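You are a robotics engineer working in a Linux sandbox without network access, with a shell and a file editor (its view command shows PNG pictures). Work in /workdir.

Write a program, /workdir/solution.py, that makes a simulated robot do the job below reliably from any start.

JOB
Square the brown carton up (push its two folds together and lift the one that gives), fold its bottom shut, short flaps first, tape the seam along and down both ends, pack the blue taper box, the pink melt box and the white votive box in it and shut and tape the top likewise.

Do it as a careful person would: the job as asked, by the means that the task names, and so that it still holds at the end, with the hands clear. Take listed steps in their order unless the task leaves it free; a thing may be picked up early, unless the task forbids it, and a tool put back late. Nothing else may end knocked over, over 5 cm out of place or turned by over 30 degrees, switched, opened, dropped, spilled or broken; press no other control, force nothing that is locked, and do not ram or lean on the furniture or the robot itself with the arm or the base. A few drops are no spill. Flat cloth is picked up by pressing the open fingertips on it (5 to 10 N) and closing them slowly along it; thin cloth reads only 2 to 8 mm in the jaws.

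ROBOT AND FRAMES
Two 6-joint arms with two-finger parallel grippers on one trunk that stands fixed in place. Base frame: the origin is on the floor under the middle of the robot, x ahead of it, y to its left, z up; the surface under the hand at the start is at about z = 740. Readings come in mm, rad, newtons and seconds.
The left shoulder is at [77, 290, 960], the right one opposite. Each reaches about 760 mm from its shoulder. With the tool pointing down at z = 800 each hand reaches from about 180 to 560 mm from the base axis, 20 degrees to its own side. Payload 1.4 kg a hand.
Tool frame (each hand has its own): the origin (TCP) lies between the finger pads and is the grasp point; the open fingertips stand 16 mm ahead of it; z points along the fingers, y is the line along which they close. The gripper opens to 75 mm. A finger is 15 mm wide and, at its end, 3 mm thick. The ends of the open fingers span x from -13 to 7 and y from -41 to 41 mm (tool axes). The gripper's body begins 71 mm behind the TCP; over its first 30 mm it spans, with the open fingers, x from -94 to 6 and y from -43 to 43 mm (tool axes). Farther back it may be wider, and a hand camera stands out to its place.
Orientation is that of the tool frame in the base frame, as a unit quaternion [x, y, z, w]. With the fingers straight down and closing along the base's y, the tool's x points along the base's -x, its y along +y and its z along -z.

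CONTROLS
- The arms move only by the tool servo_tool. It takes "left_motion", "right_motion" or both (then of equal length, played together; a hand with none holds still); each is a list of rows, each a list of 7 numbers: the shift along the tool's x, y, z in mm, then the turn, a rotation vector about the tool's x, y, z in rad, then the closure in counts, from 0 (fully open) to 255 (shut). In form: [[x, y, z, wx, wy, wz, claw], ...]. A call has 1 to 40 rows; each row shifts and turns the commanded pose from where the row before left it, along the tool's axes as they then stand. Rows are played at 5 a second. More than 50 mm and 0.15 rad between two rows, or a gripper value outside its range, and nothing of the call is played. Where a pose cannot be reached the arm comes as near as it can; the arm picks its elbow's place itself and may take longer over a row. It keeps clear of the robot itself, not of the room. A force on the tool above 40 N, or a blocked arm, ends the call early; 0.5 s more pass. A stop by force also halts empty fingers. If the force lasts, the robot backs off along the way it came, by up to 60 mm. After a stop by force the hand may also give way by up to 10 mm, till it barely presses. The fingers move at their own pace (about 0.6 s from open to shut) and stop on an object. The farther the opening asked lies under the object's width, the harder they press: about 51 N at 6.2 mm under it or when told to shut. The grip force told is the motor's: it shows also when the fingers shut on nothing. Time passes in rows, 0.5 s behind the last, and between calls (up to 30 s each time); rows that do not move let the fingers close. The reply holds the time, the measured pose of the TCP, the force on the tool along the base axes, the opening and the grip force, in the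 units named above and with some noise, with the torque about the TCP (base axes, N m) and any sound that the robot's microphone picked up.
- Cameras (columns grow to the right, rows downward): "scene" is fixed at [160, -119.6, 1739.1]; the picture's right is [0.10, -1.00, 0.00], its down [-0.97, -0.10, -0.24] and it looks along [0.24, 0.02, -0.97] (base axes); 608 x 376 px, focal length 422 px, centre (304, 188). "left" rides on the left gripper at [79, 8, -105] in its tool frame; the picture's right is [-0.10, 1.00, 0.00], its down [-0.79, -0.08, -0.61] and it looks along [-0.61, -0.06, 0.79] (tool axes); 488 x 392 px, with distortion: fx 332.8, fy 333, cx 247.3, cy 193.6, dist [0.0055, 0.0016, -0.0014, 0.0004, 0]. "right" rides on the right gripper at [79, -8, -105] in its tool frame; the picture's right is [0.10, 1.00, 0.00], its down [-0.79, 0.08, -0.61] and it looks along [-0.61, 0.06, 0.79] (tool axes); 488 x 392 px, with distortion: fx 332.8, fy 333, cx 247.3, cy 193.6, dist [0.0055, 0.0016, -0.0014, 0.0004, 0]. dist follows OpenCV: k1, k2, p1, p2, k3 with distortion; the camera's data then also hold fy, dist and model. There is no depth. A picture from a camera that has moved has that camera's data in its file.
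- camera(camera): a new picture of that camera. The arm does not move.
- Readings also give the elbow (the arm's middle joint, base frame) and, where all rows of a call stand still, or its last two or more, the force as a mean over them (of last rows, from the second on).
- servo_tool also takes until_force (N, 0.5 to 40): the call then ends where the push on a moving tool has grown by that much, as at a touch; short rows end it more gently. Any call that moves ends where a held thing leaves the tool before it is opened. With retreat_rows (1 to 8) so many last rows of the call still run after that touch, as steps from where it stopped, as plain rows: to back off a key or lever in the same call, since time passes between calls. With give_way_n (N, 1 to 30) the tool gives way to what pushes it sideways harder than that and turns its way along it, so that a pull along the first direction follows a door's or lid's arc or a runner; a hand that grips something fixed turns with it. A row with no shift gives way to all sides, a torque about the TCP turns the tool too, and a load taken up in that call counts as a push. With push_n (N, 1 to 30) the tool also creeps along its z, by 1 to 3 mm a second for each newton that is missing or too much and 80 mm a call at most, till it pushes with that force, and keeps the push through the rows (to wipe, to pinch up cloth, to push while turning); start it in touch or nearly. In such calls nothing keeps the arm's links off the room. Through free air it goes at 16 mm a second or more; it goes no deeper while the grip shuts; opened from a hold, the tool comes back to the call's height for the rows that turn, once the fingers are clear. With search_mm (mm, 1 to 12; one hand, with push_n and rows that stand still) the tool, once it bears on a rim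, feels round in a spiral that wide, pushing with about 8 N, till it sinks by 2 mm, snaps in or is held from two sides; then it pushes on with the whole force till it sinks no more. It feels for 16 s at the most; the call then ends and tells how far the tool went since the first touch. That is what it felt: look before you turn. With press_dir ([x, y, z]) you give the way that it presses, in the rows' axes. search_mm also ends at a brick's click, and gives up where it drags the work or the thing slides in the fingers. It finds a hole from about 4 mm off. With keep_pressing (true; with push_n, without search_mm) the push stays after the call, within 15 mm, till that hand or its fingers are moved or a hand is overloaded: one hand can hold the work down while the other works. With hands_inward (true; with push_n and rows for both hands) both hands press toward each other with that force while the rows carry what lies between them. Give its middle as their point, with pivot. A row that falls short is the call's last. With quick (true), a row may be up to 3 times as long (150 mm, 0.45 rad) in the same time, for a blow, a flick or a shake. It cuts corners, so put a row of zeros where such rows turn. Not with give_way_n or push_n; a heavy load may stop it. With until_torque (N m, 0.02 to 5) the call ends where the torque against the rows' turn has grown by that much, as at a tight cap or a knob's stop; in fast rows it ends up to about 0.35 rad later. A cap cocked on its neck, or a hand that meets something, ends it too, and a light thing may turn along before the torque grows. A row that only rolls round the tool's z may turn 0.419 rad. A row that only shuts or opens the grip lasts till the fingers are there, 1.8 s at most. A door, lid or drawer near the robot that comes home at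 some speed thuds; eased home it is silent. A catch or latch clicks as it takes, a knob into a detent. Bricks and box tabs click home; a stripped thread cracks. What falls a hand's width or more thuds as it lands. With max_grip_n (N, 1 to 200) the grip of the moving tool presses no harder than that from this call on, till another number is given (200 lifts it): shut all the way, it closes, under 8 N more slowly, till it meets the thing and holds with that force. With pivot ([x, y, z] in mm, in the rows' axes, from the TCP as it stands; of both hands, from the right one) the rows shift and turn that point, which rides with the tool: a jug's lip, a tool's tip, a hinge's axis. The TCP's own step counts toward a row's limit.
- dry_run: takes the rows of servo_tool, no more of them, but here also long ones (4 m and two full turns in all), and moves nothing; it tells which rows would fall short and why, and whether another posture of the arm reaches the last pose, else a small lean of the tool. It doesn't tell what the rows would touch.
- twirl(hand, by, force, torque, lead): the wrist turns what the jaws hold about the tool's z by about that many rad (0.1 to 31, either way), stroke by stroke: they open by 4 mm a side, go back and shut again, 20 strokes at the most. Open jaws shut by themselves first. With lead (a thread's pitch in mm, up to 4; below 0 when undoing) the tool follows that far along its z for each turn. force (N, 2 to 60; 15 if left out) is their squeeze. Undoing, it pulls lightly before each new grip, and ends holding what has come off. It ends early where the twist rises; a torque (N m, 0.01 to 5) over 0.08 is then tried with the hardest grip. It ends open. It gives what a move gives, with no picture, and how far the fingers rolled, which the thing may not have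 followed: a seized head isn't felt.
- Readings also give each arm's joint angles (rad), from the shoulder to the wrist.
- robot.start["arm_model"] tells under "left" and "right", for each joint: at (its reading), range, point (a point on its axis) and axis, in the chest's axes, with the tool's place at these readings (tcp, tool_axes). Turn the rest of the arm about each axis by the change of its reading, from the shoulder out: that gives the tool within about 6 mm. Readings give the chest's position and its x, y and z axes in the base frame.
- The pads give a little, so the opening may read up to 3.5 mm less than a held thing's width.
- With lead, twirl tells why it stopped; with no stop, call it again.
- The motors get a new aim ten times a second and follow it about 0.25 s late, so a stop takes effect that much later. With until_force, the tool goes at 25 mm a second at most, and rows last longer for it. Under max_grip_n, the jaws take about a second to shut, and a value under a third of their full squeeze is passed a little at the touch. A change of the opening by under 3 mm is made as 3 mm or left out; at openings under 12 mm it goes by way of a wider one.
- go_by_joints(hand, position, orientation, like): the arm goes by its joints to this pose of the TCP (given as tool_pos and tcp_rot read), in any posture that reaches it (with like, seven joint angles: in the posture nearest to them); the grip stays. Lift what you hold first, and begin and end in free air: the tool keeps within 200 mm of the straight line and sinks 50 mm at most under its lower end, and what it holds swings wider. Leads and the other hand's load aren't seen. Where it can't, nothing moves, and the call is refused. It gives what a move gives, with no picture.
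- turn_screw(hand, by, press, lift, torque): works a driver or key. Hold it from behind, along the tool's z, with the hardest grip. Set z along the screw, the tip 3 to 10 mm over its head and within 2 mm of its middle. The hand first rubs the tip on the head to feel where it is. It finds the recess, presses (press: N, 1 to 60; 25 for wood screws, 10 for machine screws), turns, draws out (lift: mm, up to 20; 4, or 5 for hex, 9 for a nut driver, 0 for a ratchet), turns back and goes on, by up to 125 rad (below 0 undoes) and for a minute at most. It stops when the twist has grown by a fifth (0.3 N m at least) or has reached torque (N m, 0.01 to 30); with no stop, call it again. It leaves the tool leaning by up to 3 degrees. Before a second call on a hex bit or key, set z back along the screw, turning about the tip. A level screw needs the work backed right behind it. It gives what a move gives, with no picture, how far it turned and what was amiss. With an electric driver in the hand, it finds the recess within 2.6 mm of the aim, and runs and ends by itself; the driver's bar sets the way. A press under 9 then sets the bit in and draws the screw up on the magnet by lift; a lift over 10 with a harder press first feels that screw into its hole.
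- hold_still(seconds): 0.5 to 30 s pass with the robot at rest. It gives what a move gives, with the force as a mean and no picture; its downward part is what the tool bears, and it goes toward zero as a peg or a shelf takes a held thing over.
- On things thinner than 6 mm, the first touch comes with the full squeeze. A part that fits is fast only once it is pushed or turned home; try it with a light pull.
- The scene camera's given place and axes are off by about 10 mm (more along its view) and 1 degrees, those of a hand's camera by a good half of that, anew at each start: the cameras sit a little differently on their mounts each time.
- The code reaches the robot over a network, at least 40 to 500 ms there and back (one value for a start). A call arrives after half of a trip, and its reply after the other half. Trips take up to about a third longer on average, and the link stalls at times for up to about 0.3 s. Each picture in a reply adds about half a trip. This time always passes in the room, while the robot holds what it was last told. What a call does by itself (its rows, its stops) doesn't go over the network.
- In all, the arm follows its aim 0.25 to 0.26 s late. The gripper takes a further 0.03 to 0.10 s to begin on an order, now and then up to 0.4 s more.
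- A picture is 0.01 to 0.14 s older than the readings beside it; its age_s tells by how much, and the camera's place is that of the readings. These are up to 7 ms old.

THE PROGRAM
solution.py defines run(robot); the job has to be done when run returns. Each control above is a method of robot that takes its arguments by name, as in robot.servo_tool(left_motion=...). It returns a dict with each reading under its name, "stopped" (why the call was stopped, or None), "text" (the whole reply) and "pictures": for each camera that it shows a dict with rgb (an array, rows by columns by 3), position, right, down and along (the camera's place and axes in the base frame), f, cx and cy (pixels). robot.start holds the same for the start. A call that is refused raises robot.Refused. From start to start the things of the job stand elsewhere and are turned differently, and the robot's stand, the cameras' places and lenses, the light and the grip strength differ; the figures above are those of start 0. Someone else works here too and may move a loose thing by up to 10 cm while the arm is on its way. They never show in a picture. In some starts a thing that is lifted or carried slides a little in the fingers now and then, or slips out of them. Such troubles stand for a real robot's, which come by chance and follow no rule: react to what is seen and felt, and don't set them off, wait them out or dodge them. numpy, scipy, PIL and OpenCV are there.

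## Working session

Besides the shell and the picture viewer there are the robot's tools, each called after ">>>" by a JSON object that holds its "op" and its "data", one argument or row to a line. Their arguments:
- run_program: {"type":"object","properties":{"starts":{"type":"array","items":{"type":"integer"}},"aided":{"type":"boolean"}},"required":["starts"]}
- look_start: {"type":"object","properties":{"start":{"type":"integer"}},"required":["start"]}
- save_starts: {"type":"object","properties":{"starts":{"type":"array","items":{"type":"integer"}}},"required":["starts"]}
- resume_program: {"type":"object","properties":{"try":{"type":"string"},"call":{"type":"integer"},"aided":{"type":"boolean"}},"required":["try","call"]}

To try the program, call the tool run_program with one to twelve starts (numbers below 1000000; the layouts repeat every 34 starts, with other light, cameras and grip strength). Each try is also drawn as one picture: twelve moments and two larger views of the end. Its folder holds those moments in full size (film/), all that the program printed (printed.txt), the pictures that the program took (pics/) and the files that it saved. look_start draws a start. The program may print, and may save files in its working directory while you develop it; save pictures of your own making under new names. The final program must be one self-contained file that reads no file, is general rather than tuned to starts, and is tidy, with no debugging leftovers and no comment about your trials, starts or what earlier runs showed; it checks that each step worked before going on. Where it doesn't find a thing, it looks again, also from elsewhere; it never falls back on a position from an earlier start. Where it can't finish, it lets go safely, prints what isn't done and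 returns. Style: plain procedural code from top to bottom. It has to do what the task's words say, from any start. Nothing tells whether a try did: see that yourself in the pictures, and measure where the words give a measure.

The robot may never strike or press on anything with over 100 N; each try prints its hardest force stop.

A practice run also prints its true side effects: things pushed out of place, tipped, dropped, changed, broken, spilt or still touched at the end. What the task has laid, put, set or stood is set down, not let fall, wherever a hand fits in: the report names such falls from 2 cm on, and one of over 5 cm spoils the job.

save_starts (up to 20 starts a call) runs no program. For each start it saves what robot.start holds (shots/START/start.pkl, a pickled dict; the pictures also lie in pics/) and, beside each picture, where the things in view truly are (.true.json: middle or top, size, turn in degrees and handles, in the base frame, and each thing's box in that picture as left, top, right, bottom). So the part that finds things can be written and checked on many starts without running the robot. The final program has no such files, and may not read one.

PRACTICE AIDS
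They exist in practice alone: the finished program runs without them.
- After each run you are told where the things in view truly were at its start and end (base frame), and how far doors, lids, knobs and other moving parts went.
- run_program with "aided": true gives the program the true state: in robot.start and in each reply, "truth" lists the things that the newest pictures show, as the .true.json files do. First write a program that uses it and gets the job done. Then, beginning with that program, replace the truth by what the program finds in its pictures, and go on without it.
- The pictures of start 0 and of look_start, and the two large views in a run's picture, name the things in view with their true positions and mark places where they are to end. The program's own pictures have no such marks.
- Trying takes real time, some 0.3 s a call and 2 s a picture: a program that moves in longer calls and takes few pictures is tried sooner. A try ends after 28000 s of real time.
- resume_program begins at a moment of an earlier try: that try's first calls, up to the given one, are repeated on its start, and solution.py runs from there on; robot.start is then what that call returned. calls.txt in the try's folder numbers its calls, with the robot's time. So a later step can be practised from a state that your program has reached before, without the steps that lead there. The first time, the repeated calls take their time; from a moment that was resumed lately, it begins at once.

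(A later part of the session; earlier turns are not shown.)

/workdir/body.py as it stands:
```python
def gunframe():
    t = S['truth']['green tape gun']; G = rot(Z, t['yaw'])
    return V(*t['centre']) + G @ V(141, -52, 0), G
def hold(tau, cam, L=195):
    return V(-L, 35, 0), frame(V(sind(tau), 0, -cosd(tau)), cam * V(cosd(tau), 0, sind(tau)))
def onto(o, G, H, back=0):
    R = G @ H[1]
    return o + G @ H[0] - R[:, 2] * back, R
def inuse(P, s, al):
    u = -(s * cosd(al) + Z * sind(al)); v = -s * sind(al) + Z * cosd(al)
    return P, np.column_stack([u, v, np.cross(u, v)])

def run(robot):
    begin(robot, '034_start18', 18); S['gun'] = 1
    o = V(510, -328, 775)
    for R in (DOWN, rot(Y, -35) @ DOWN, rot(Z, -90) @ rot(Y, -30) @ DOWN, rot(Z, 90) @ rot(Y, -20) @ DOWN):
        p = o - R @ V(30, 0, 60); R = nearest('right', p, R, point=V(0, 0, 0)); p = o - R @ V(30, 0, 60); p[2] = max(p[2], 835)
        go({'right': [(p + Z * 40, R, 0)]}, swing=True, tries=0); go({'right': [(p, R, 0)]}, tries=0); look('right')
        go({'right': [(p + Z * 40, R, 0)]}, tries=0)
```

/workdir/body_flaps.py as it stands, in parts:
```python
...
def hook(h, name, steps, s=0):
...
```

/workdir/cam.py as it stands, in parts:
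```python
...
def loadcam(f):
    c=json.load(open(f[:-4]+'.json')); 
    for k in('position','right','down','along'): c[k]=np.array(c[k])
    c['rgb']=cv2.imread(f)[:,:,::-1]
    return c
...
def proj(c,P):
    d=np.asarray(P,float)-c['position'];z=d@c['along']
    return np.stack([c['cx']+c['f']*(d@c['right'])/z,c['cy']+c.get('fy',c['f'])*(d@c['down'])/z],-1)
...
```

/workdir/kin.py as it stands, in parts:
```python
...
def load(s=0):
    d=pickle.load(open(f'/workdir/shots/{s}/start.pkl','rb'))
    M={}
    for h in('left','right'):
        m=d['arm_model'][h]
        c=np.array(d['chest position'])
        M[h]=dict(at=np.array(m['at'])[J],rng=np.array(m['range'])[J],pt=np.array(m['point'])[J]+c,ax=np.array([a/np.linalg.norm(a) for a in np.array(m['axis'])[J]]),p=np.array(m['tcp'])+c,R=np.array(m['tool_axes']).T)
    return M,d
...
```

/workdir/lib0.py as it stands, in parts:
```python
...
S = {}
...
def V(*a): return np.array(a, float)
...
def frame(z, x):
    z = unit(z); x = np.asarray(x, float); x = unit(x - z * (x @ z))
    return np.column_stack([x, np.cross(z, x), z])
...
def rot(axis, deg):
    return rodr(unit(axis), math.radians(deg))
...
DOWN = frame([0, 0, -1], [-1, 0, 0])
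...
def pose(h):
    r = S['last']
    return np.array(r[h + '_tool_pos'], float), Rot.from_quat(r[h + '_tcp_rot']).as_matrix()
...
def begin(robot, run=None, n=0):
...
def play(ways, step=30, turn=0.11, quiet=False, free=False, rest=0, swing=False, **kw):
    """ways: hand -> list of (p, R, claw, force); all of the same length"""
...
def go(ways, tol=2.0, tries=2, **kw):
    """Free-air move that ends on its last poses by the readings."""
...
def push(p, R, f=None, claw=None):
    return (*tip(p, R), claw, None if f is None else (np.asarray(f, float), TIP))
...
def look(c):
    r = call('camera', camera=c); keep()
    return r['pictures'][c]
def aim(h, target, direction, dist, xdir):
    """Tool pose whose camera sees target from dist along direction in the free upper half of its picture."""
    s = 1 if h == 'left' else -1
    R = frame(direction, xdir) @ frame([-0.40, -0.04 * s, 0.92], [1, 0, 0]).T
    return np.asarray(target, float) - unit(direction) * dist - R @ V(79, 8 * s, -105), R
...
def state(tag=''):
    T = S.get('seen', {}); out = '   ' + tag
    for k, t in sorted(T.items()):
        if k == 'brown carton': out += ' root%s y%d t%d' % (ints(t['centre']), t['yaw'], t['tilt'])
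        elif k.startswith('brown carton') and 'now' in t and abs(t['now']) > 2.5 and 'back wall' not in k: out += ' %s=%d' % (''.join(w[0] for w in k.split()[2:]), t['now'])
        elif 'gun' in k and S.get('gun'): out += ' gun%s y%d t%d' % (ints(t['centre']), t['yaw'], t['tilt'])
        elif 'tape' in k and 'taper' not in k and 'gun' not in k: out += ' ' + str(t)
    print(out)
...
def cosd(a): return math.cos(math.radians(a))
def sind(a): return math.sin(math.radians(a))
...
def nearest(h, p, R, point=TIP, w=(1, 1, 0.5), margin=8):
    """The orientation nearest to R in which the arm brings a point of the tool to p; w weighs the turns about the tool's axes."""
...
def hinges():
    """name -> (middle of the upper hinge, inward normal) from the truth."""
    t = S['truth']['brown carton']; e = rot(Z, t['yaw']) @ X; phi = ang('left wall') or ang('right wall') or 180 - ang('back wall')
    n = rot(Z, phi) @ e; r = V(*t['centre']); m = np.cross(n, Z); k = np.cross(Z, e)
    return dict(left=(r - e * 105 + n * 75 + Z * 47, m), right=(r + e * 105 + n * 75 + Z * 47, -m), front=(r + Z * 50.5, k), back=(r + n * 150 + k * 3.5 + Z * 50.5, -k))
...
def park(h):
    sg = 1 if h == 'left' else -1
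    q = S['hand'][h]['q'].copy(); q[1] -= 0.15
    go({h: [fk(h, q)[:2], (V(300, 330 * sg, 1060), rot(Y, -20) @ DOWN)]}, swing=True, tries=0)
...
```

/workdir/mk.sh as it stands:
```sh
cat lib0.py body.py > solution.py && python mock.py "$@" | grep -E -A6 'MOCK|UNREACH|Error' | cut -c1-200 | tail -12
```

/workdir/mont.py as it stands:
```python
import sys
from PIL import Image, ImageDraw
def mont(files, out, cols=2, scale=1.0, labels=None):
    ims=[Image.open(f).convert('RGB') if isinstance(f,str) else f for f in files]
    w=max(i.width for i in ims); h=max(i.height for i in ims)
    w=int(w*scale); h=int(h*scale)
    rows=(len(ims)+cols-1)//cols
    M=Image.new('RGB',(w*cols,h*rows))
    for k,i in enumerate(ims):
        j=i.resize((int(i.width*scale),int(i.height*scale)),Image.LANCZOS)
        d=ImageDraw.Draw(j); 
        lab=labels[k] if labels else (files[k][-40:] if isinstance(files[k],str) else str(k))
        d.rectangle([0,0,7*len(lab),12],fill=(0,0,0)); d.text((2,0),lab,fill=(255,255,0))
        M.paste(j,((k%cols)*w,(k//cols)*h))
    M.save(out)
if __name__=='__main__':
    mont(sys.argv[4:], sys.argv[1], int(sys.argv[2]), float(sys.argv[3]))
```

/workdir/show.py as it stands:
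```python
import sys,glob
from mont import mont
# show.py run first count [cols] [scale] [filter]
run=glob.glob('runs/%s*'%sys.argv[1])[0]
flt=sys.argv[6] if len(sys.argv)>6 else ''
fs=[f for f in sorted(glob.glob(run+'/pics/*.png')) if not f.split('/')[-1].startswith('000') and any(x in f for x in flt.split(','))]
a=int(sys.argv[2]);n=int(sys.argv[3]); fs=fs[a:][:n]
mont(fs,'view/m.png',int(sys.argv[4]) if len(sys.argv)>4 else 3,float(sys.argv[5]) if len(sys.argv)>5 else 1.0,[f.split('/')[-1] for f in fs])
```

```bash
cd /workdir && sed -i 's/for R in (DOWN, rot/for R in (rot(Y, -12) @ DOWN, rot/; s/p + Z \* 40/p + Z * 20/g' body.py && sh mk.sh 034 18
```

```text
MOCK OK, time 26
```

>>> {"op": "resume_program", "data": {
  "try": "runs/034_start18",
  "call": 18,
  "aided": true
}}

```text
start 18: the program ran to its end; ended at 55 s after 16 calls; force stops 0; side effects: none; picture: runs/037_start18/film.png
truly, at the start (base frame, mm): brown carton middle [428.0, -55.0, 742.0], turned -90.0 degrees; blue taper box middle [398.0, 200.0, 753.0], turned 2.0 degrees; brown carton inside top [383.0, -55.0, 818.0], turned -90.0 degrees; pink melt box middle [396.0, 118.0, 757.0], turned 5.0 degrees; white votive box middle [628.0, 174.0, 760.0], turned -110.0 degrees; purple wax rosette middle [398.0, 336.0, 766.0], turned 132.0 degrees; teal wax rosette middle [458.0, 336.0, 766.0], turned -154.0 degrees; brown carton front bottom flap middle [339.0, -55.0, 742.0], turned to 0.0 degrees (shut 90.0, open 0.0); brown carton left bottom flap middle [343.0, -25.0, 748.0], turned to 0.0 degrees (shut 90.0, open 0.0); pink wax bloom middle [398.0, 394.0, 766.0], turned 95.0 degrees; brown carton back bottom flap middle [339.0, -205.0, 751.0], turned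 to 0.0 degrees (shut 90.0, open 0.0); plant board middle [458.0, 365.0, 750.0], turned -90.0 degrees; tall wax cactus middle [518.0, 365.0, 782.0], turned -117.0 degrees; brown carton left wall middle [428.0, -25.0, 748.0], turned to 2.0 degrees (shut 90.0, open 0.0); brown carton back wall middle [428.0, -205.0, 751.0], turned to 178.0 degrees (shut 90.0, open 0.0); brown carton left top flap middle [513.0, -25.0, 748.0], turned to 0.0 degrees (shut 90.0, open 0.0)
truly, at the end (base frame, mm): brown carton middle [428.0, -55.0, 742.0], turned -90.0 degrees; blue taper box middle [398.0, 200.0, 753.0], turned 2.0 degrees; brown carton inside top [383.0, -55.0, 818.0], turned -90.0 degrees; pink melt box middle [396.0, 118.0, 757.0], turned 5.0 degrees; white votive box middle [628.0, 174.0, 760.0], turned -110.0 degrees; brown carton right top flap middle [513.0, -234.0, 744.0], turned to -0.0 degrees (shut 90.0, open 0.0); green tape gun middle [407.0, -423.0, 769.0], turned 62.0 degrees; brown carton back top flap middle [517.0, -204.0, 751.0], turned to 0.0 degrees (shut 90.0, open 0.0); brown carton back wall middle [428.0, -205.0, 751.0], turned to 178.0 degrees (shut 90.0, open 0.0); brown carton back bottom flap middle [339.0, -205.0, 751.0], turned to 0.0 degrees (shut 90.0, open 0.0); brown carton front top flap middle [516.0, -54.0, 742.0], turned to 0.0 degrees (shut 90.0, open 0.0); purple wax rosette middle [398.0, 336.0, 766.0], turned 132.0 degrees; pink wax bloom middle [398.0, 394.0, 766.0], turned 95.0 degrees; brown carton left top flap middle [512.0, -24.0, 748.0], turned to 0.0 degrees (shut 90.0, open 0.0); brown carton left wall middle [427.0, -25.0, 748.0], turned to 2.0 degrees (shut 90.0, open 0.0); teal wax rosette middle [458.0, 336.0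, 766.0], turned -154.0 degrees
truly, parts that move: brown carton front bottom flap turns from 90 (shut) to 0 (open) degrees: 0 at the start, 0 to 0 on the way, 0 at the end; brown carton left bottom flap turns from 90 (shut) to 0 (open) degrees: 0 at the start, 0 to 0 on the way, 0 at the end; brown carton back bottom flap turns from 90 (shut) to 0 (open) degrees: 0 at the start, 0 to 0 on the way, 0 at the end; brown carton left wall turns from 90 (shut) to 0 (open) degrees: 2 at the start, 2 to 2 on the way, 2 at the end; brown carton back wall turns from 90 (shut) to 0 (open) degrees: 178 at the start, 178 to 178 on the way, 178 at the end; brown carton left top flap turns from 90 (shut) to 0 (open) degrees: 0 at the start, 0 to 0 on the way, 0 at the end; brown carton back top flap turns from 90 (shut) to 0 (open) degrees: 0 at the start, 0 to 0 on the way, 0 at the end; brown carton front top flap turns from 90 (shut) to 0 (open) degrees: 0 at the start, 0 to 0 on the way, 0 at the end
```

```bash
cd /workdir && python show.py 037 -4 4 2 1.6
```

```text
(no output)
```

View /workdir/view/m.png

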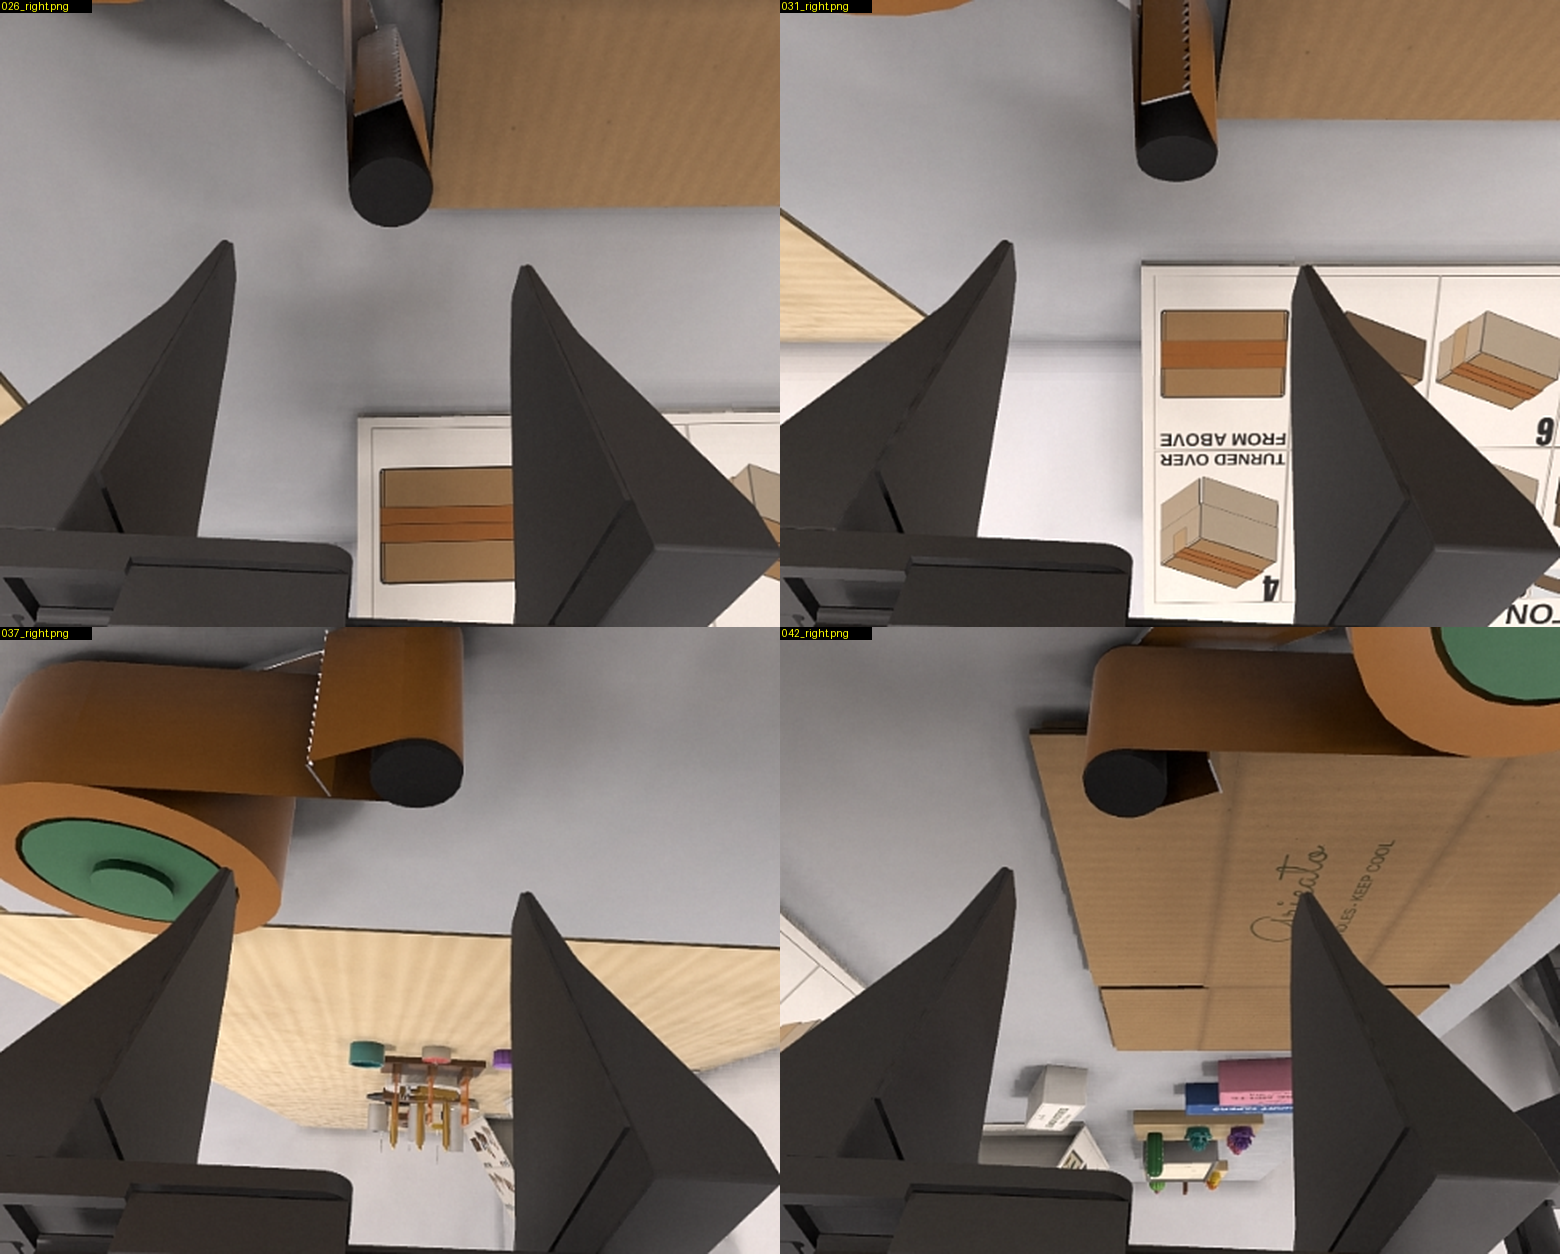

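```bash
cd /workdir
ls runs/030_start18; grep -n "rbf" runs/030_start18/printed.txt | head -24 | cut -c1-150; grep -n "rbf" runs/028_start18/printed.txt | head -16 | cut -c1-150
```

```text
calls.txt
film
film.png
log.pkl
pics
printed.txt
solution.py
states.pkl
2:   (55, 0) root(546,-52,866) y125 t90 bbf=-8 lbf=97 lw=87 rbf=84 rw=87
4:   (58, -20) root(545,-53,866) y125 t90 bbf=-8 lbf=86 lw=87 rbf=106 rw=87
6:   (50, -36) root(546,-53,866) y125 t90 bbf=-8 lbf=88 lw=87 rbf=122 rw=87
8:   (40, -47) root(546,-52,866) y125 t90 bbf=-8 lbf=103 lw=87 rbf=135 rw=87
9:   free root(532,-37,866) y127 t90 bbf=-8 lbf=85 lw=87 rbf=80 rw=87
10:    root(532,-37,866) y127 t90 bbf=-8 lbf=85 lw=87 rbf=80 rw=87
11:   back root(535,-33,867) y127 t90 bbf=-5 lbf=85 lw=87 rbf=80 rw=87
13:   bent root(538,-28,868) y128 t89 bbf=12 lbf=85 lw=89 rbf=80 rw=89
15:   bent root(549,-34,876) y129 t86 bbf=25 lbf=85 lw=91 rbf=80 rw=91
17:   bent root(524,-42,871) y126 t90 bbf=56 fbf=-5 lbf=87 lw=89 rbf=87 rw=89
19:   bent root(534,-35,872) y129 t86 bbf=66 fbf=-14 lbf=87 lw=89 rbf=88 rw=89
21:   back root(528,-49,867) y126 t90 bbf=62 fbf=-6 lbf=87 lw=89 rbf=88 rw=89
23:   back root(525,-46,869) y125 t90 bbf=46 lbf=86 lw=89 rbf=87 rw=89
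25:   back root(527,-45,869) y125 t90 bbf=41 lbf=85 lw=89 rbf=87 rw=89
26:   open root(529,-42,866) y124 t90 bbf=33 lbf=84 lw=88 rbf=106 rw=88
27:   clear root(533,-48,868) y124 t90 bbf=33 lbf=84 lw=88 rbf=87 rw=88
28:   front root(540,-47,867) y124 t90 bbf=33 fbf=4 lbf=84 lw=88 rbf=87 rw=88
30:   bent root(538,-51,868) y123 t91 bbf=33 fbf=22 lbf=84 lw=89 rbf=86 rw=89
32:   bent root(536,-48,875) y124 t93 bbf=33 fbf=40 lbf=86 lw=89 rbf=85 rw=89
34:   bent root(549,-54,907) y124 t103 bbf=33 btf=-3 fbf=50 lbf=87 lw=89 rbf=86 rw=89
36:   bent root(557,-42,937) y124 t123 bbf=33 btf=8 fbf=50 lbf=87 lw=89 rbf=86 rw=89
38:   back root(582,-26,925) y129 t117 bbf=32 btf=7 fbf=43 lbf=86 lw=91 rbf=87 rw=91
40:   back root(573,-33,928) y126 t119 bbf=32 btf=8 fbf=29 lbf=86 lw=90 rbf=85 rw=90
42:   back root(577,-34,925) y126 t118 bbf=32 btf=9 fbf=24 lbf=86 lw=90 rbf=85 rw=90
3:   (22, 55) root(543,-43,871) y124 t90 bbf=-5 lbf=31 lw=82 rbf=33 rw=82
5:   (26, 42) root(537,-34,878) y124 t89 bbf=-7 lbf=31 lw=83 rbf=60 rw=83
7:   (31, 30) root(538,-36,876) y123 t89 bbf=-7 lbf=30 lw=83 rbf=62 rw=83
9:   (38, 20) root(532,-26,866) y123 t90 bbf=-8 lbf=31 lw=85 rbf=72 rw=85
11:   (45, 8) root(532,-25,866) y123 t90 bbf=-8 lbf=31 lw=85 rbf=72 rw=85
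13:   (48, -4) root(532,-38,866) y124 t90 bbf=-8 lbf=80 lw=87 rbf=112 rw=87
15:   (44, -16) root(532,-39,866) y123 t90 bbf=-8 lbf=85 lw=87 rbf=118 rw=87
17:   (38, -26) root(532,-39,866) y123 t90 bbf=-8 lbf=84 lw=87 rbf=119 rw=87
19:   (32, -34) root(532,-39,866) y123 t90 bbf=-8 lbf=86 lw=87 rbf=122 rw=87
21:   (28, -42) root(533,-38,866) y123 t90 bbf=-8 lbf=97 lw=87 rbf=135 rw=87
23:   (24, -46) root(532,-30,866) y124 t90 bbf=-8 lbf=98 lw=87 rbf=135 rw=87
24:   free root(526,-21,866) y124 t90 bbf=-8 lbf=55 lw=87 rbf=83 rw=87
```

```bash
cd /workdir && python - <<'EOF'
s=open('body_flaps.py').read()
s=s[:s.index('def run(robot)')]+'''
def ramp(h, hinge, m, b, r, lean, f=0, up=0, s=0):
    d = Z * cosd(b) + m * sind(b); nrm = m * cosd(b) - Z * sind(b)
    p = hinge + d * r - nrm * (2 + 10 * abs(sind(b - 90 + lean))) + Z * up + np.cross(Z, m) * s
    R = nearest(h, p, frame(m * sind(lean) - Z * cosd(lean), -m), w=(1, 1, 1), margin=8)
    return push(p, R, nrm * f, 110)
def pair():
    H = hinges(); A, B = H['front'], H['back']
    out = lambda H, d: (H[0] - H[1] * d, H[1])
    go({'left': [ramp('left', *out(A, 35), 0, 45, 40, up=70)], 'right': [ramp('right', *out(B, 40), 0, 45, 40, up=70)]}, swing=True, tries=0)
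    go({'left': [ramp('left', *out(A, 25), 0, 45, 40)], 'right': [ramp('right', *out(B, 30), 0, 45, 40)]}); look('scene'); state('ready')
    for a, b, r, f in ((0, -8, 45, 0), (12, 0, 45, 4), (25, 10, 48, 6), (37, 22, 50, 6), (50, 35, 50, 7), (62, 47, 50, 7), (74, 60, 50, 7), (85, 75, 50, 7), (90, 88, 50, 8), (90, 90, 50, 9)):
        rr = play({'left': [ramp('left', *A, a, r, 45, f)], 'right': [ramp('right', *B, b, r, 45, f)]}, step=8, rest=2, free=True); state(str((a, b)))
        if rr['stopped']: break
    look('scene')
    play({'left': [ramp('left', *A, 55, 50, 45, 0)], 'right': [ramp('right', *B, 55, 50, 45, 0)]}, step=8, rest=1, free=True); state('ease')
    go({'left': [ramp('left', *out(A, 10), 0, 90, 40)], 'right': [ramp('right', *out(B, 10), 0, 90, 40)]}, tries=0); state('free')
def run(robot):
    begin(robot, '030_start18', 109); S['lenient'] = 1
    state(); print(pose('left')[0], pose('right')[0])
    hook('right', 'right', [(50, 30), (55, 0, 3), (55, -20, 4), (48, -38, 4), (38, -50, 4), (30, -56, 4), (24, -58, 4)]); park('right')
    pair(); park('left'); park('right'); look('scene'); state()
'''
open('body.py','w').write(s)
EOF
sh mk.sh 030 109
```

```text
UNREACHABLE end left [ 568.4    3.6 1040.2] [  8.8 -76.4 -63.9] e 3 [ 22.4  60.8   8.9  79.7  47.7 -99.2]
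h]) for h in hs}
                                                    ~~~~~^^^^^^^^^^^^^^^^^^^^^^
  File "/workdir/solution.py", line 47, in solve
    print('UNREACHABLE end', h, p, R[:, 2] * 100, 'e %.0f' % e, np.degrees(q)); raise RuntimeError('unreachable')
                                                                                ^^^^^^^^^^^^^^^^^^^^^^^^^^^^^^^^^
RuntimeError: unreachable
```

```bash
cd /workdir && python - <<'EOF'
s=open('body.py').read()
s=s.replace("ramp('left', *out(A, 35), 0, 45, 40, up=70)]","ramp('left', *out(A, 45), 0, 45, 40, up=20, s=-130)]").replace("ramp('right', *out(B, 40), 0, 45, 40, up=70)","ramp('right', *out(B, 70), 0, 45, 40, up=30)")
s=s.replace("[ramp('left', *out(A, 10), 0, 90, 40)]","[ramp('left', *out(A, 0), 0, 70, 40, s=-40)]").replace("out(B, 10), 0, 90, 40)","out(B, 0), 0, 70, 40)")
open('body.py','w').write(s)
EOF
sh mk.sh 030 109; python mock.py 030 109 | cut -c1-160 | tail -32
```

```text
UNREACHABLE left way 0 row 4 of 5 [561.9  -3.5 971.5] [ -0.6 -69.5 -71.9] e 2 [  24.    66.5   10.1   81.9   50.4 -103.9]
ee=True, rest=1, quiet=True, **kw)
  File "/workdir/solution.py", line 131, in play
    print('UNREACHABLE', h, 'way', i, 'row', k, 'of', m, g[0], g[1][:, 2] * 100, 'e %.0f' % e, np.degrees(q)); raise RuntimeError('unreachable')
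                                                                                                               ^^^^^^^^^^^^^^^^^^^^^^^^^^^^^^^^^
RuntimeError: unreachable

    root(532,-37,866) y127 t90 bbf=-8 lbf=85 lw=87 rbf=80 rw=87
[299.9 299.9 980. ] [ 300. -330. 1060.]
#112 R (438,-42,929) e(-1,-5,-11) r(-2,1,0) F(0,0,0) w0 
   (55, 0, 3) root(532,-37,866) y127 t90 bbf=-8 lbf=85 lw=87 rbf=80 rw=87
#113 R (439,-42,909) e(2,-1,-3) r(0,0,0) F(0,0,0) w0 
   (55, -20, 4) root(532,-37,866) y127 t90 bbf=-8 lbf=85 lw=87 rbf=80 rw=87
#114 R (435,-36,891) e(-2,1,-1) r(0,0,0) F(0,0,0) w0 
   (48, -38, 4) root(532,-37,866) y127 t90 bbf=-8 lbf=85 lw=87 rbf=80 rw=87
#115 R (429,-28,879) e(0,0,0) r(0,0,0) F(0,0,0) w0 
   (38, -50, 4) root(532,-37,866) y127 t90 bbf=-8 lbf=85 lw=87 rbf=80 rw=87
#116 R (425,-21,873) e(0,0,0) r(0,0,0) F(0,0,0) w0 
   (30, -56, 4) root(532,-37,866) y127 t90 bbf=-8 lbf=85 lw=87 rbf=80 rw=87
#117 R (421,-16,871) e(0,0,0) r(0,0,0) F(0,0,0) w0 
   (24, -58, 4) root(532,-37,866) y127 t90 bbf=-8 lbf=85 lw=87 rbf=80 rw=87
#118 R (431,-33,959) e(-1,-1,4) r(1,1,0) F(0,0,0) w0 
   free root(532,-37,866) y127 t90 bbf=-8 lbf=85 lw=87 rbf=80 rw=87
UNREACHABLE left way 0 row 4 of 5 [561.9  -3.5 971.5] [ -0.6 -69.5 -71.9] e 2 [  24.    66.5   10.1   81.9   50.4 -103.9]
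ee=True, rest=1, quiet=True, **kw)
  File "/workdir/solution.py", line 131, in play
    print('UNREACHABLE', h, 'way', i, 'row', k, 'of', m, g[0], g[1][:, 2] * 100, 'e %.0f' % e, np.degrees(q)); raise RuntimeError('unreachable')
                                                                                                               ^^^^^^^^^^^^^^^^^^^^^^^^^^^^^^^^^
RuntimeError: unreachable
```

```bash
cd /workdir && python - <<'EOF'
s=open('body.py').read()
s=s.replace("ramp('right', *out(B, 30), 0, 45, 40)]});","ramp('right', *out(B, 30), 0, 45, 40)]}, swing=True);").replace("out(A, 25), 0, 45, 40)","out(A, 15), 0, 45, 40, s=-20)")
s=s.replace("ramp('left', *A, a, r, 45, f)","ramp('left', *A, a, r, 45, f, s=-20)").replace("0, 70, 40)]}, tries=0)","0, 70, 40)]}, tries=0, swing=True)")
open('body.py','w').write(s)
EOF
sh mk.sh 030 109
```

```text
MOCK OK, time 60
```

>>> {"op": "resume_program", "data": {
  "try": "runs/030_start18",
  "call": 109,
  "aided": true
}}

```text
start 18: the program ran to its end; ended at 313 s after 32 calls; force stops 0; side effects: none; picture: runs/038_start18/film.png
truly, at the start (base frame, mm): brown carton middle [428.0, -55.0, 742.0], turned -90.0 degrees; blue taper box middle [398.0, 200.0, 753.0], turned 2.0 degrees; brown carton inside top [383.0, -55.0, 818.0], turned -90.0 degrees; pink melt box middle [396.0, 118.0, 757.0], turned 5.0 degrees; white votive box middle [628.0, 174.0, 760.0], turned -110.0 degrees; purple wax rosette middle [398.0, 336.0, 766.0], turned 132.0 degrees; teal wax rosette middle [458.0, 336.0, 766.0], turned -154.0 degrees; brown carton front bottom flap middle [339.0, -55.0, 742.0], turned to 0.0 degrees (shut 90.0, open 0.0); brown carton left bottom flap middle [343.0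, -25.0, 748.0], turned to 0.0 degrees (shut 90.0, open 0.0); pink wax bloom middle [398.0, 394.0, 766.0], turned 95.0 degrees; brown carton back bottom flap middle [339.0, -205.0, 751.0], turned to 0.0 degrees (shut 90.0, open 0.0); plant board middle [458.0, 365.0, 750.0], turned -90.0 degrees; tall wax cactus middle [518.0, 365.0, 782.0], turned -117.0 degrees; brown carton left wall middle [428.0, -25.0, 748.0], turned to 2.0 degrees (shut 90.0, open 0.0); brown carton back wall middle [428.0, -205.0, 751.0], turned to 178.0 degrees (shut 90.0, open 0.0); brown carton left top flap middle [513.0, -25.0, 748.0], turned to 0.0 degrees (shut 90.0, open 0.0)
truly, at the end (base frame, mm): brown carton middle [558.0, 27.0, 866.0], turned 128.0 degrees; blue taper box middle [398.0, 200.0, 753.0], turned 2.0 degrees; brown carton inside top [498.0, -21.0, 911.0], turned 128.0 degrees; pink melt box middle [393.0, 131.0, 757.0], turned 7.0 degrees; white votive box middle [628.0, 174.0, 760.0], turned -110.0 degrees; purple wax rosette middle [398.0, 336.0, 766.0], turned 132.0 degrees; brown carton back bottom flap middle [438.0, -66.0, 955.0], turned to 2.0 degrees (shut 90.0, open 0.0); pink wax bloom middle [398.0, 394.0, 766.0], turned 95.0 degrees; teal wax rosette middle [458.0, 336.0, 766.0], turned -154.0 degrees; brown carton back wall middle [437.0, -67.0, 866.0], turned to 90.6 degrees (shut 90.0, open 0.0); plant board middle [458.0, 365.0, 750.0], turned -90.0 degrees; tall wax cactus middle [518.0, 365.0, 782.0], turned -117.0 degrees; brown carton right wall middle [431.0, 64.0, 866.0], turned to 89.4 degrees (shut 90.0, open 0.0); green tape gun middle [462.0, -443.0, 769.0], turned 6.0 degrees; brown carton right bottom flap middle [454.0, 34.0, 917.0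], turned to 85.1 degrees (shut 90.0, open 0.0); brown carton left bottom flap middle [540.0, -74.0, 916.0], turned to 86.4 degrees (shut 90.0, open 0.0)
truly, parts that move: brown carton front bottom flap turns from 90 (shut) to 0 (open) degrees: 0 at the start, -1.2 to 38.6 on the way, 38.2 at the end; brown carton left bottom flap turns from 90 (shut) to 0 (open) degrees: 0 at the start, 0 to 105.2 on the way, 86.4 at the end; brown carton back bottom flap turns from 90 (shut) to 0 (open) degrees: 0 at the start, -8.2 to 16.6 on the way, 2 at the end; brown carton left wall turns from 90 (shut) to 0 (open) degrees: 2 at the start, 2 to 89.4 on the way, 89.4 at the end; brown carton back wall turns from 90 (shut) to 0 (open) degrees: 178 at the start, 90.6 to 178 on the way, 90.6 at the end; brown carton left top flap turns from 90 (shut) to 0 (open) degrees: 0 at the start, 0 to 0 on the way, 0 at the end; brown carton right wall turns from 90 (shut) to 0 (open) degrees: 87.4 at the start, 87.4 to 89.4 on the way, 89.4 at the end; brown carton right bottom flap turns from 90 (shut) to 0 (open) degrees: 80.1 at the start, 80.1 to 137.6 on the way, 85.1 at the end
-3,5,1) F(1,0,-3) w0 the right forearm leant on something, up to 7 N
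   free root(502,-6,866) y131 t90 bbf=-8 lbf=87 lw=87 rbf=82 rw=87
   ready root(502,-6,866) y131 t90 bbf=-8 lbf=87 lw=87 rbf=82 rw=87
#126 L (500,27,971) e(2,0,5) r(0,0,0) F(4,-1,2) w43 R (359,-121,969) e(0,0,1) r(0,0,0) F(0,-2,2) w43 
   (0, -8) root(500,-8,866) y132 t90 bbf=-8 lbf=87 lw=87 rbf=82 rw=87
#127 L (492,20,972) e(-3,-1,-9) r(-1,2,0) F(2,4,0) w43 R (365,-116,971) e(2,1,3) r(1,-1,0) F(-6,-5,-2) w42 
   (12, 0) root(495,-11,866) y133 t90 fbf=7 lbf=87 lw=87 rbf=82 rw=87
#128 L (482,11,972) e(3,7,-12) r(2,0,0) F(7,4,2) w43 R (372,-110,974) e(-2,0,-3) r(0,0,0) F(-7,-6,-2) w42 
   (25, 10) root(495,-11,866) y133 t90 bbf=9 fbf=10 lbf=85 lw=88 rbf=82 rw=88
#129 L (474,3,968) e(9,14,-8) r(2,-1,1) F(16,4,3) w43 R (382,-102,974) e(-8,-6,-9) r(-2,2,0) F(-10,-9,0) w42 
   (37, 22) root(494,-11,866) y133 t90 bbf=16 fbf=10 lbf=85 lw=89 rbf=83 rw=89
#130 L (467,-3,960) e(14,19,-3) r(3,-2,2) F(5,10,1) w43 R (391,-93,969) e(-22,-16,-21) r(-4,6,0) F(-12,-12,1) w42 
   (50, 35) root(494,-11,866) y133 t90 bbf=14 fbf=12 lbf=85 lw=89 rbf=82 rw=89
#131 L (463,-7,954) e(23,15,3) r(3,-5,2) F(6,14,3) w42 R (398,-87,962) e(-31,-20,-26) r(-5,8,0) F(-14,-15,3) w42 
   (62, 47) root(496,-9,866) y133 t90 bbf=11 fbf=14 lbf=85 lw=89 rbf=82 rw=89
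#132 L (460,-10,946) e(24,13,10) r(2,-6,2) F(10,14,6) w42 R (403,-83,955) e(-33,-21,-23) r(-6,9,0) F(-19,-18,6) w42 
   (74, 60) root(498,-8,866) y133 t90 bbf=13 btf=-2 fbf=28 ftf=3 lbf=85 lw=89 rbf=82 rw=89
#133 L (458,-11,939) e(-25,-30,16) r(-6,4,-2) F(8,7,3) w43 R (407,-80,945) e(5,9,2) r(1,0,0) F(-12,-9,-4) w43 left hand out of reach, approached as far as the arm can: row 3 (row 3: the arm would meet the other arm; short by 3.0 mm and 0.017 rad)
   (85, 75) root(552,22,866) y129 t90 fbf=38 lbf=86 lw=89 rbf=85 rw=89
#134 L (458,-12,935) e(-16,-20,6) r(-4,3,-2) F(-1,3,5) w43 R (409,-78,936) e(9,7,-2) r(1,-1,0) F(-4,-2,-2) w43 
   (90, 88) root(554,23,866) y129 t90 fbf=38 lbf=86 lw=89 rbf=87 rw=89
#135 L (458,-12,935) e(-7,-6,-5) r(1,0,-1) F(-2,2,3) w43 R (409,-77,935) e(8,2,2) r(1,-2,-1) F(3,3,-2) w42 
   (90, 90) root(556,26,866) y128 t90 fbf=38 lbf=86 lw=89 rbf=96 rw=89
#137 L (478,-19,958) e(-6,-4,23) r(-3,1,-1) F(-8,2,-2) w43 R (401,-85,957) e(26,14,66) r(8,-14,0) F(0,-1,-3) w43 
   ease root(558,27,866) y128 t90 fbf=38 lbf=86 lw=89 rbf=85 rw=89
   free root(558,27,866) y128 t90 fbf=38 lbf=86 lw=89 rbf=85 rw=89
    root(558,27,866) y128 t90 lbf=86 rbf=85 rw=89
```

```bash
cd /workdir && head -18 runs/038_start18/printed.txt | cut -c1-170; python - <<'EOF'
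from PIL import Image
from mont import mont
import glob
fs=sorted(glob.glob('runs/038_start18/film/*.png'))[2:]+sorted(glob.glob('runs/038_start18/pics/*scene.png'))[-2:]
ims=[]
for f in fs:
    i=Image.open(f); w,h=i.size; ims.append(i.crop((int(w*.28),int(h*.15),int(w*.72),int(h*.8))).resize((400,365),Image.LANCZOS))
mont(ims,'view/m.png',4,1.0,[f[-14:] for f in fs])
EOF
```

```text
    root(532,-37,866) y127 t90 bbf=-8 lbf=85 lw=87 rbf=80 rw=87
[292.8 306.9 948.5] [ 302.2 -329.9 1060.8]
#114 R (438,-42,929) e(-1,-2,-4) r(-1,0,0) F(-5,0,0) w0 
   (55, 0, 3) root(531,-38,866) y127 t90 bbf=-8 lbf=84 lw=87 rbf=95 rw=87
#115 R (439,-42,909) e(-1,-1,-4) r(0,0,0) F(0,2,3) w0 
   (55, -20, 4) root(531,-39,866) y127 t90 bbf=-8 lbf=84 lw=87 rbf=112 rw=87
#116 R (435,-36,891) e(0,-3,-1) r(0,1,0) F(4,0,4) w0 
   (48, -38, 4) root(531,-39,866) y127 t90 bbf=-8 lbf=92 lw=87 rbf=126 rw=87
#117 R (429,-28,879) e(5,-3,1) r(0,0,-1) F(6,1,4) w0 
   (38, -50, 4) root(531,-36,866) y127 t90 bbf=-8 lbf=102 lw=87 rbf=135 rw=87
#118 R (425,-21,873) e(6,3,4) r(1,-2,0) F(6,0,4) w0 the right forearm leant on something, up to 4 N
   (30, -56, 4) root(526,-22,866) y128 t90 bbf=-8 lbf=105 lw=87 rbf=137 rw=87
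#119 R (421,-16,871) e(7,-1,5) r(1,-1,0) F(4,-2,7) w0 the right forearm leant on something, up to 7 N
   (24, -58, 4) root(525,-21,866) y128 t90 bbf=-8 lbf=105 lw=88 rbf=137 rw=88
#120 R (431,-33,959) e(-13,5,-23) r(-3,5,1) F(1,0,-3) w0 the right forearm leant on something, up to 7 N
   free root(502,-6,866) y131 t90 bbf=-8 lbf=87 lw=87 rbf=82 rw=87
   ready root(502,-6,866) y131 t90 bbf=-8 lbf=87 lw=87 rbf=82 rw=87
#126 L (500,27,971) e(2,0,5) r(0,0,0) F(4,-1,2) w43 R (359,-121,969) e(0,0,1) r(0,0,0) F(0,-2,2) w43 
```

View /workdir/view/m.png

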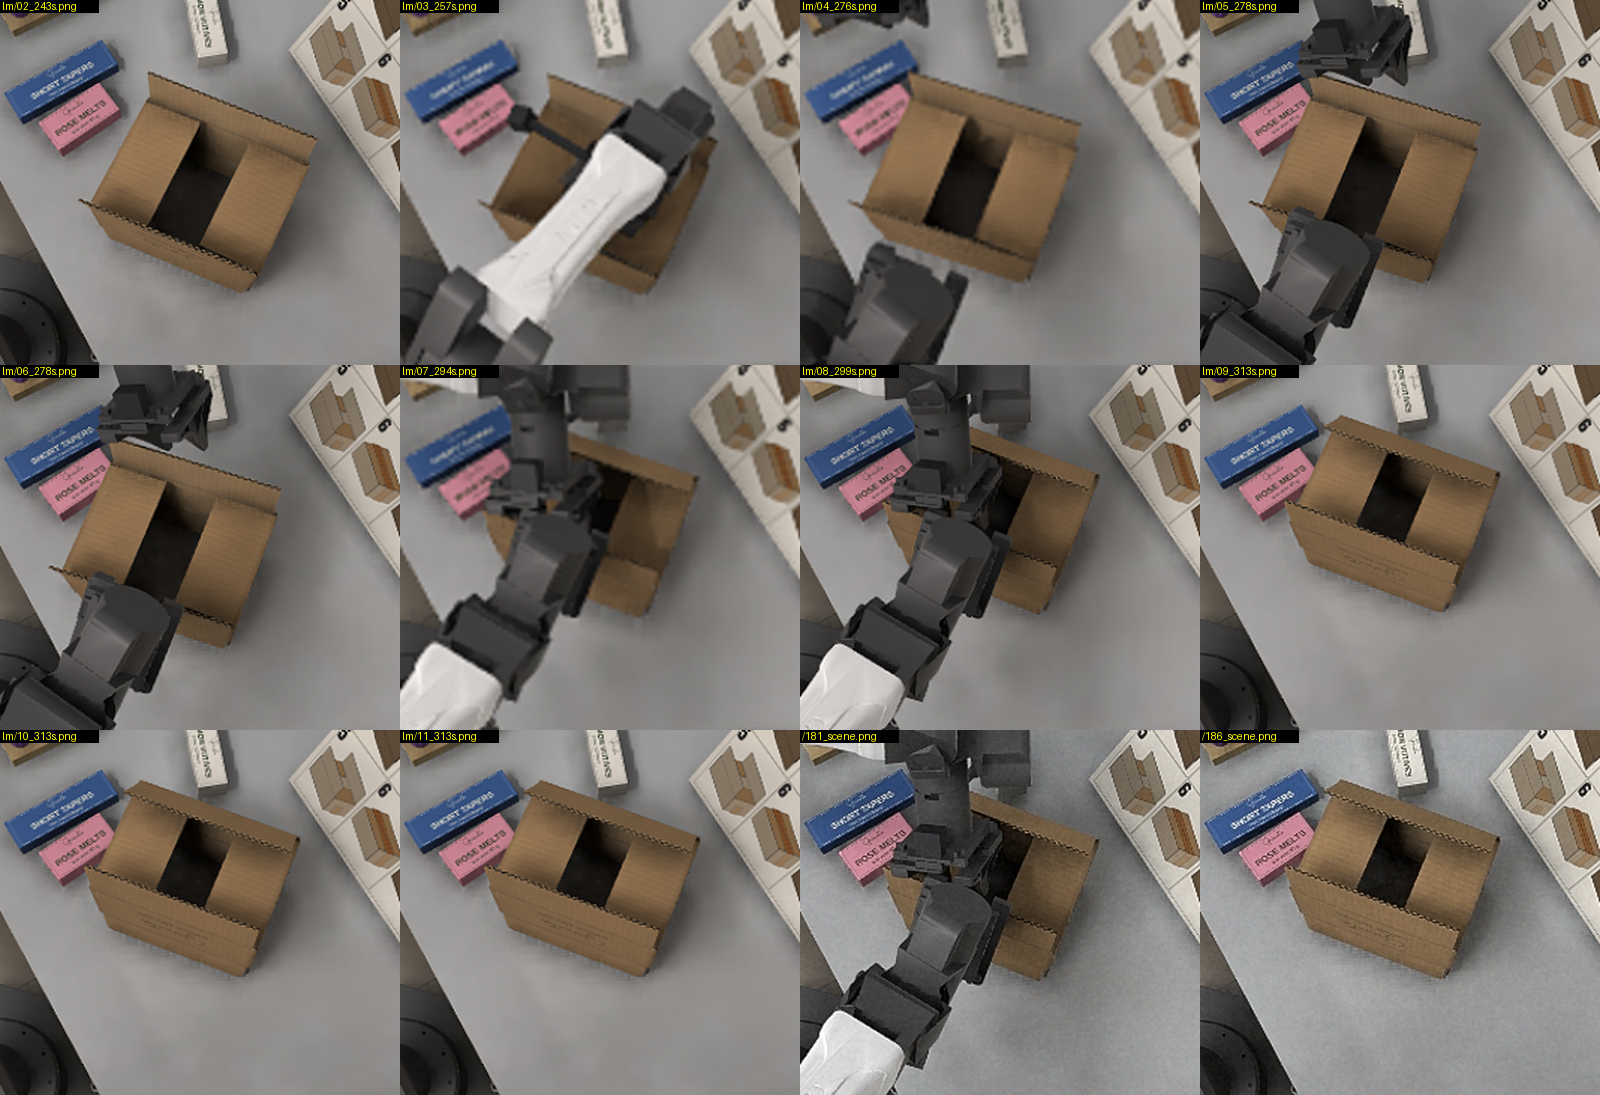

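```bash
cd /workdir
cat > body.py <<'EOF'
def run(robot):
    begin(robot)
    p = V(380, -80, 900); R = rot(Y, -20) @ DOWN
    go({'left': [(V(300, 330, 1000), rot(Y, -20) @ DOWN)], 'right': [(p, R, 255)]}, swing=True)
    out = []
    for RR, claw in ((R, 255), (R @ rot(Z, 90), 255), (R @ rot(Z, 90), 0)):
        go({'right': [(p, RR, claw)]}, swing=True)
        c = p + R @ V(-20, 0, -90)
        q, Q = aim('left', c, V(0, -1, -0.05), 400, V(0, 0, 1))
        Q2 = nearest('left', q + Q @ V(79, 8, -105), Q, point=V(79, 8, -105)); q = q + (Q - Q2) @ V(79, 8, -105)
        go({'left': [(q, Q2, 0)]}, swing=True, tries=0); look('left'); out.append(pose('right'))
    pickle.dump(out, open('poses.pkl', 'wb'))
EOF
sh mk.sh 18
```

```text
UNREACHABLE end right [380. -80. 900.] [ 34.2   0.  -94. ] e 19 [ 33.8   8.9 116.6  37.6 101.  116.9]
h]) for h in hs}
                                                    ~~~~~^^^^^^^^^^^^^^^^^^^^^^
  File "/workdir/solution.py", line 47, in solve
    print('UNREACHABLE end', h, p, R[:, 2] * 100, 'e %.0f' % e, np.degrees(q)); raise RuntimeError('unreachable')
                                                                                ^^^^^^^^^^^^^^^^^^^^^^^^^^^^^^^^^
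RuntimeError: unreachable
```

```bash
cd /workdir && sed -i 's/R @ rot(Z, 90)/R @ rot(Z, -90)/g' body.py && sh mk.sh 18
```

```text
MOCK OK, time 17
```

>>> {"op": "run_program", "data": {
  "starts": [18],
  "aided": true
}}

```text
start 18: the program ran to its end; ended at 24 s after 14 calls; force stops 0; side effects: none; picture: runs/039_start18/film.png
truly, at the start (base frame, mm): brown carton middle [428.0, -55.0, 742.0], turned -90.0 degrees; blue taper box middle [398.0, 200.0, 753.0], turned 2.0 degrees; brown carton inside top [383.0, -55.0, 818.0], turned -90.0 degrees; pink melt box middle [396.0, 118.0, 757.0], turned 5.0 degrees; white votive box middle [628.0, 174.0, 760.0], turned -110.0 degrees; purple wax rosette middle [398.0, 336.0, 766.0], turned 132.0 degrees; teal wax rosette middle [458.0, 336.0, 766.0], turned -154.0 degrees; brown carton front bottom flap middle [339.0, -55.0, 742.0], turned to 0.0 degrees (shut 90.0, open 0.0); brown carton left bottom flap middle [343.0, -25.0, 748.0], turned to 0.0 degrees (shut 90.0, open 0.0); pink wax bloom middle [398.0, 394.0, 766.0], turned 95.0 degrees; brown carton back bottom flap middle [339.0, -205.0, 751.0], turned to 0.0 degrees (shut 90.0, open 0.0); plant board middle [458.0, 365.0, 750.0], turned -90.0 degrees; tall wax cactus middle [518.0, 365.0, 782.0], turned -117.0 degrees; brown carton left wall middle [428.0, -25.0, 748.0], turned to 2.0 degrees (shut 90.0, open 0.0); brown carton back wall middle [428.0, -205.0, 751.0], turned to 178.0 degrees (shut 90.0, open 0.0); brown carton left top flap middle [513.0, -25.0, 748.0], turned to 0.0 degrees (shut 90.0, open 0.0)
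truly, at the end (base frame, mm): brown carton middle [428.0, -55.0, 742.0], turned -90.0 degrees; blue taper box middle [398.0, 200.0, 753.0], turned 2.0 degrees; brown carton inside top [383.0, -55.0, 818.0], turned -90.0 degrees; pink melt box middle [396.0, 118.0, 757.0], turned 5.0 degrees; white votive box middle [628.0, 174.0, 760.0], turned -110.0 degrees; brown carton front bottom flap middle [339.0, -55.0, 742.0], turned to 0.0 degrees (shut 90.0, open 0.0); brown carton left bottom flap middle [343.0, -25.0, 748.0], turned to 0.0 degrees (shut 90.0, open 0.0); brown carton left wall middle [428.0, -25.0, 748.0], turned to 2.0 degrees (shut 90.0, open 0.0); brown carton back bottom flap middle [339.0, -205.0, 751.0], turned to 0.0 degrees (shut 90.0, open 0.0); brown carton back wall middle [428.0, -205.0, 751.0], turned to 178.0 degrees (shut 90.0, open 0.0); purple wax rosette middle [398.0, 336.0, 766.0], turned 132.0 degrees; teal wax rosette middle [458.0, 336.0, 766.0], turned -154.0 degrees; brown carton front top flap middle [517.0, -55.0, 742.0], turned to 0.0 degrees (shut 90.0, open 0.0); brown carton left top flap middle [513.0, -25.0, 748.0], turned to 0.0 degrees (shut 90.0, open 0.0); brown carton back top flap middle [517.0, -205.0, 751.0], turned to 0.0 degrees (shut 90.0, open 0.0); plant board middle [458.0, 365.0, 750.0], turned -90.0 degrees
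truly, parts that move: brown carton front bottom flap turns from 90 (shut) to 0 (open) degrees: 0 at the start, 0 to 0 on the way, 0 at the end; brown carton left bottom flap turns from 90 (shut) to 0 (open) degrees: 0 at the start, 0 to 0 on the way, 0 at the end; brown carton back bottom flap turns from 90 (shut) to 0 (open) degrees: 0 at the start, 0 to 0 on the way, 0 at the end; brown carton left wall turns from 90 (shut) to 0 (open) degrees: 2 at the start, 2 to 2 on the way, 2 at the end; brown carton back wall turns from 90 (shut) to 0 (open) degrees: 178 at the start, 178 to 178 on the way, 178 at the end; brown carton left top flap turns from 90 (shut) to 0 (open) degrees: 0 at the start, 0 to 0 on the way, 0 at the end; brown carton front top flap turns from 90 (shut) to 0 (open) degrees: 0 at the start, 0 to 0 on the way, 0 at the end; brown carton back top flap turns from 90 (shut) to 0 (open) degrees: 0 at the start, 0 to 0 on the way, 0 at the end
```

```bash
cd /workdir && cat > an2.py <<'EOF'
import glob,pickle,numpy as np,cv2
from cam import *
from PIL import Image
from mont import mont
run=glob.glob('runs/039*')[0]; P=pickle.load(open(run+'/poses.pkl','rb')); ims=[]
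for f,(p,R),ax in zip(sorted(glob.glob(run+'/pics/*left.png'))[1:],P,(0,1,1)):
    c=loadcam(f); s=1.8
    a=np.arange(-150,150,1/s); z=np.arange(-300,50,1/s); Zz,A=np.meshgrid(z,a,indexing='ij')
    W=p+A[...,None]*R[:,ax]+Zz[...,None]*R[:,2]
    uv=proj(c,W).astype(np.float32); im=cv2.remap(np.ascontiguousarray(c['rgb']),uv[...,0],uv[...,1],cv2.INTER_CUBIC)
    for v in range(-150,151,25):
        cv2.line(im,(int((v+150)*s),0),(int((v+150)*s),im.shape[0]),(0,120,255),1); cv2.putText(im,str(v),(int((v+150)*s),25),0,0.35,(255,0,0))
    for v in range(-300,51,25):
        cv2.line(im,(0,int((v+300)*s)),(im.shape[1],int((v+300)*s)),(0,120,255),1); cv2.putText(im,str(v),(0,int((v+300)*s)),0,0.35,(255,0,0))
    ims.append(Image.fromarray(im))
mont(ims,'view/m.png',3,1.0)
EOF
python an2.py
```

```text
(no output)
```

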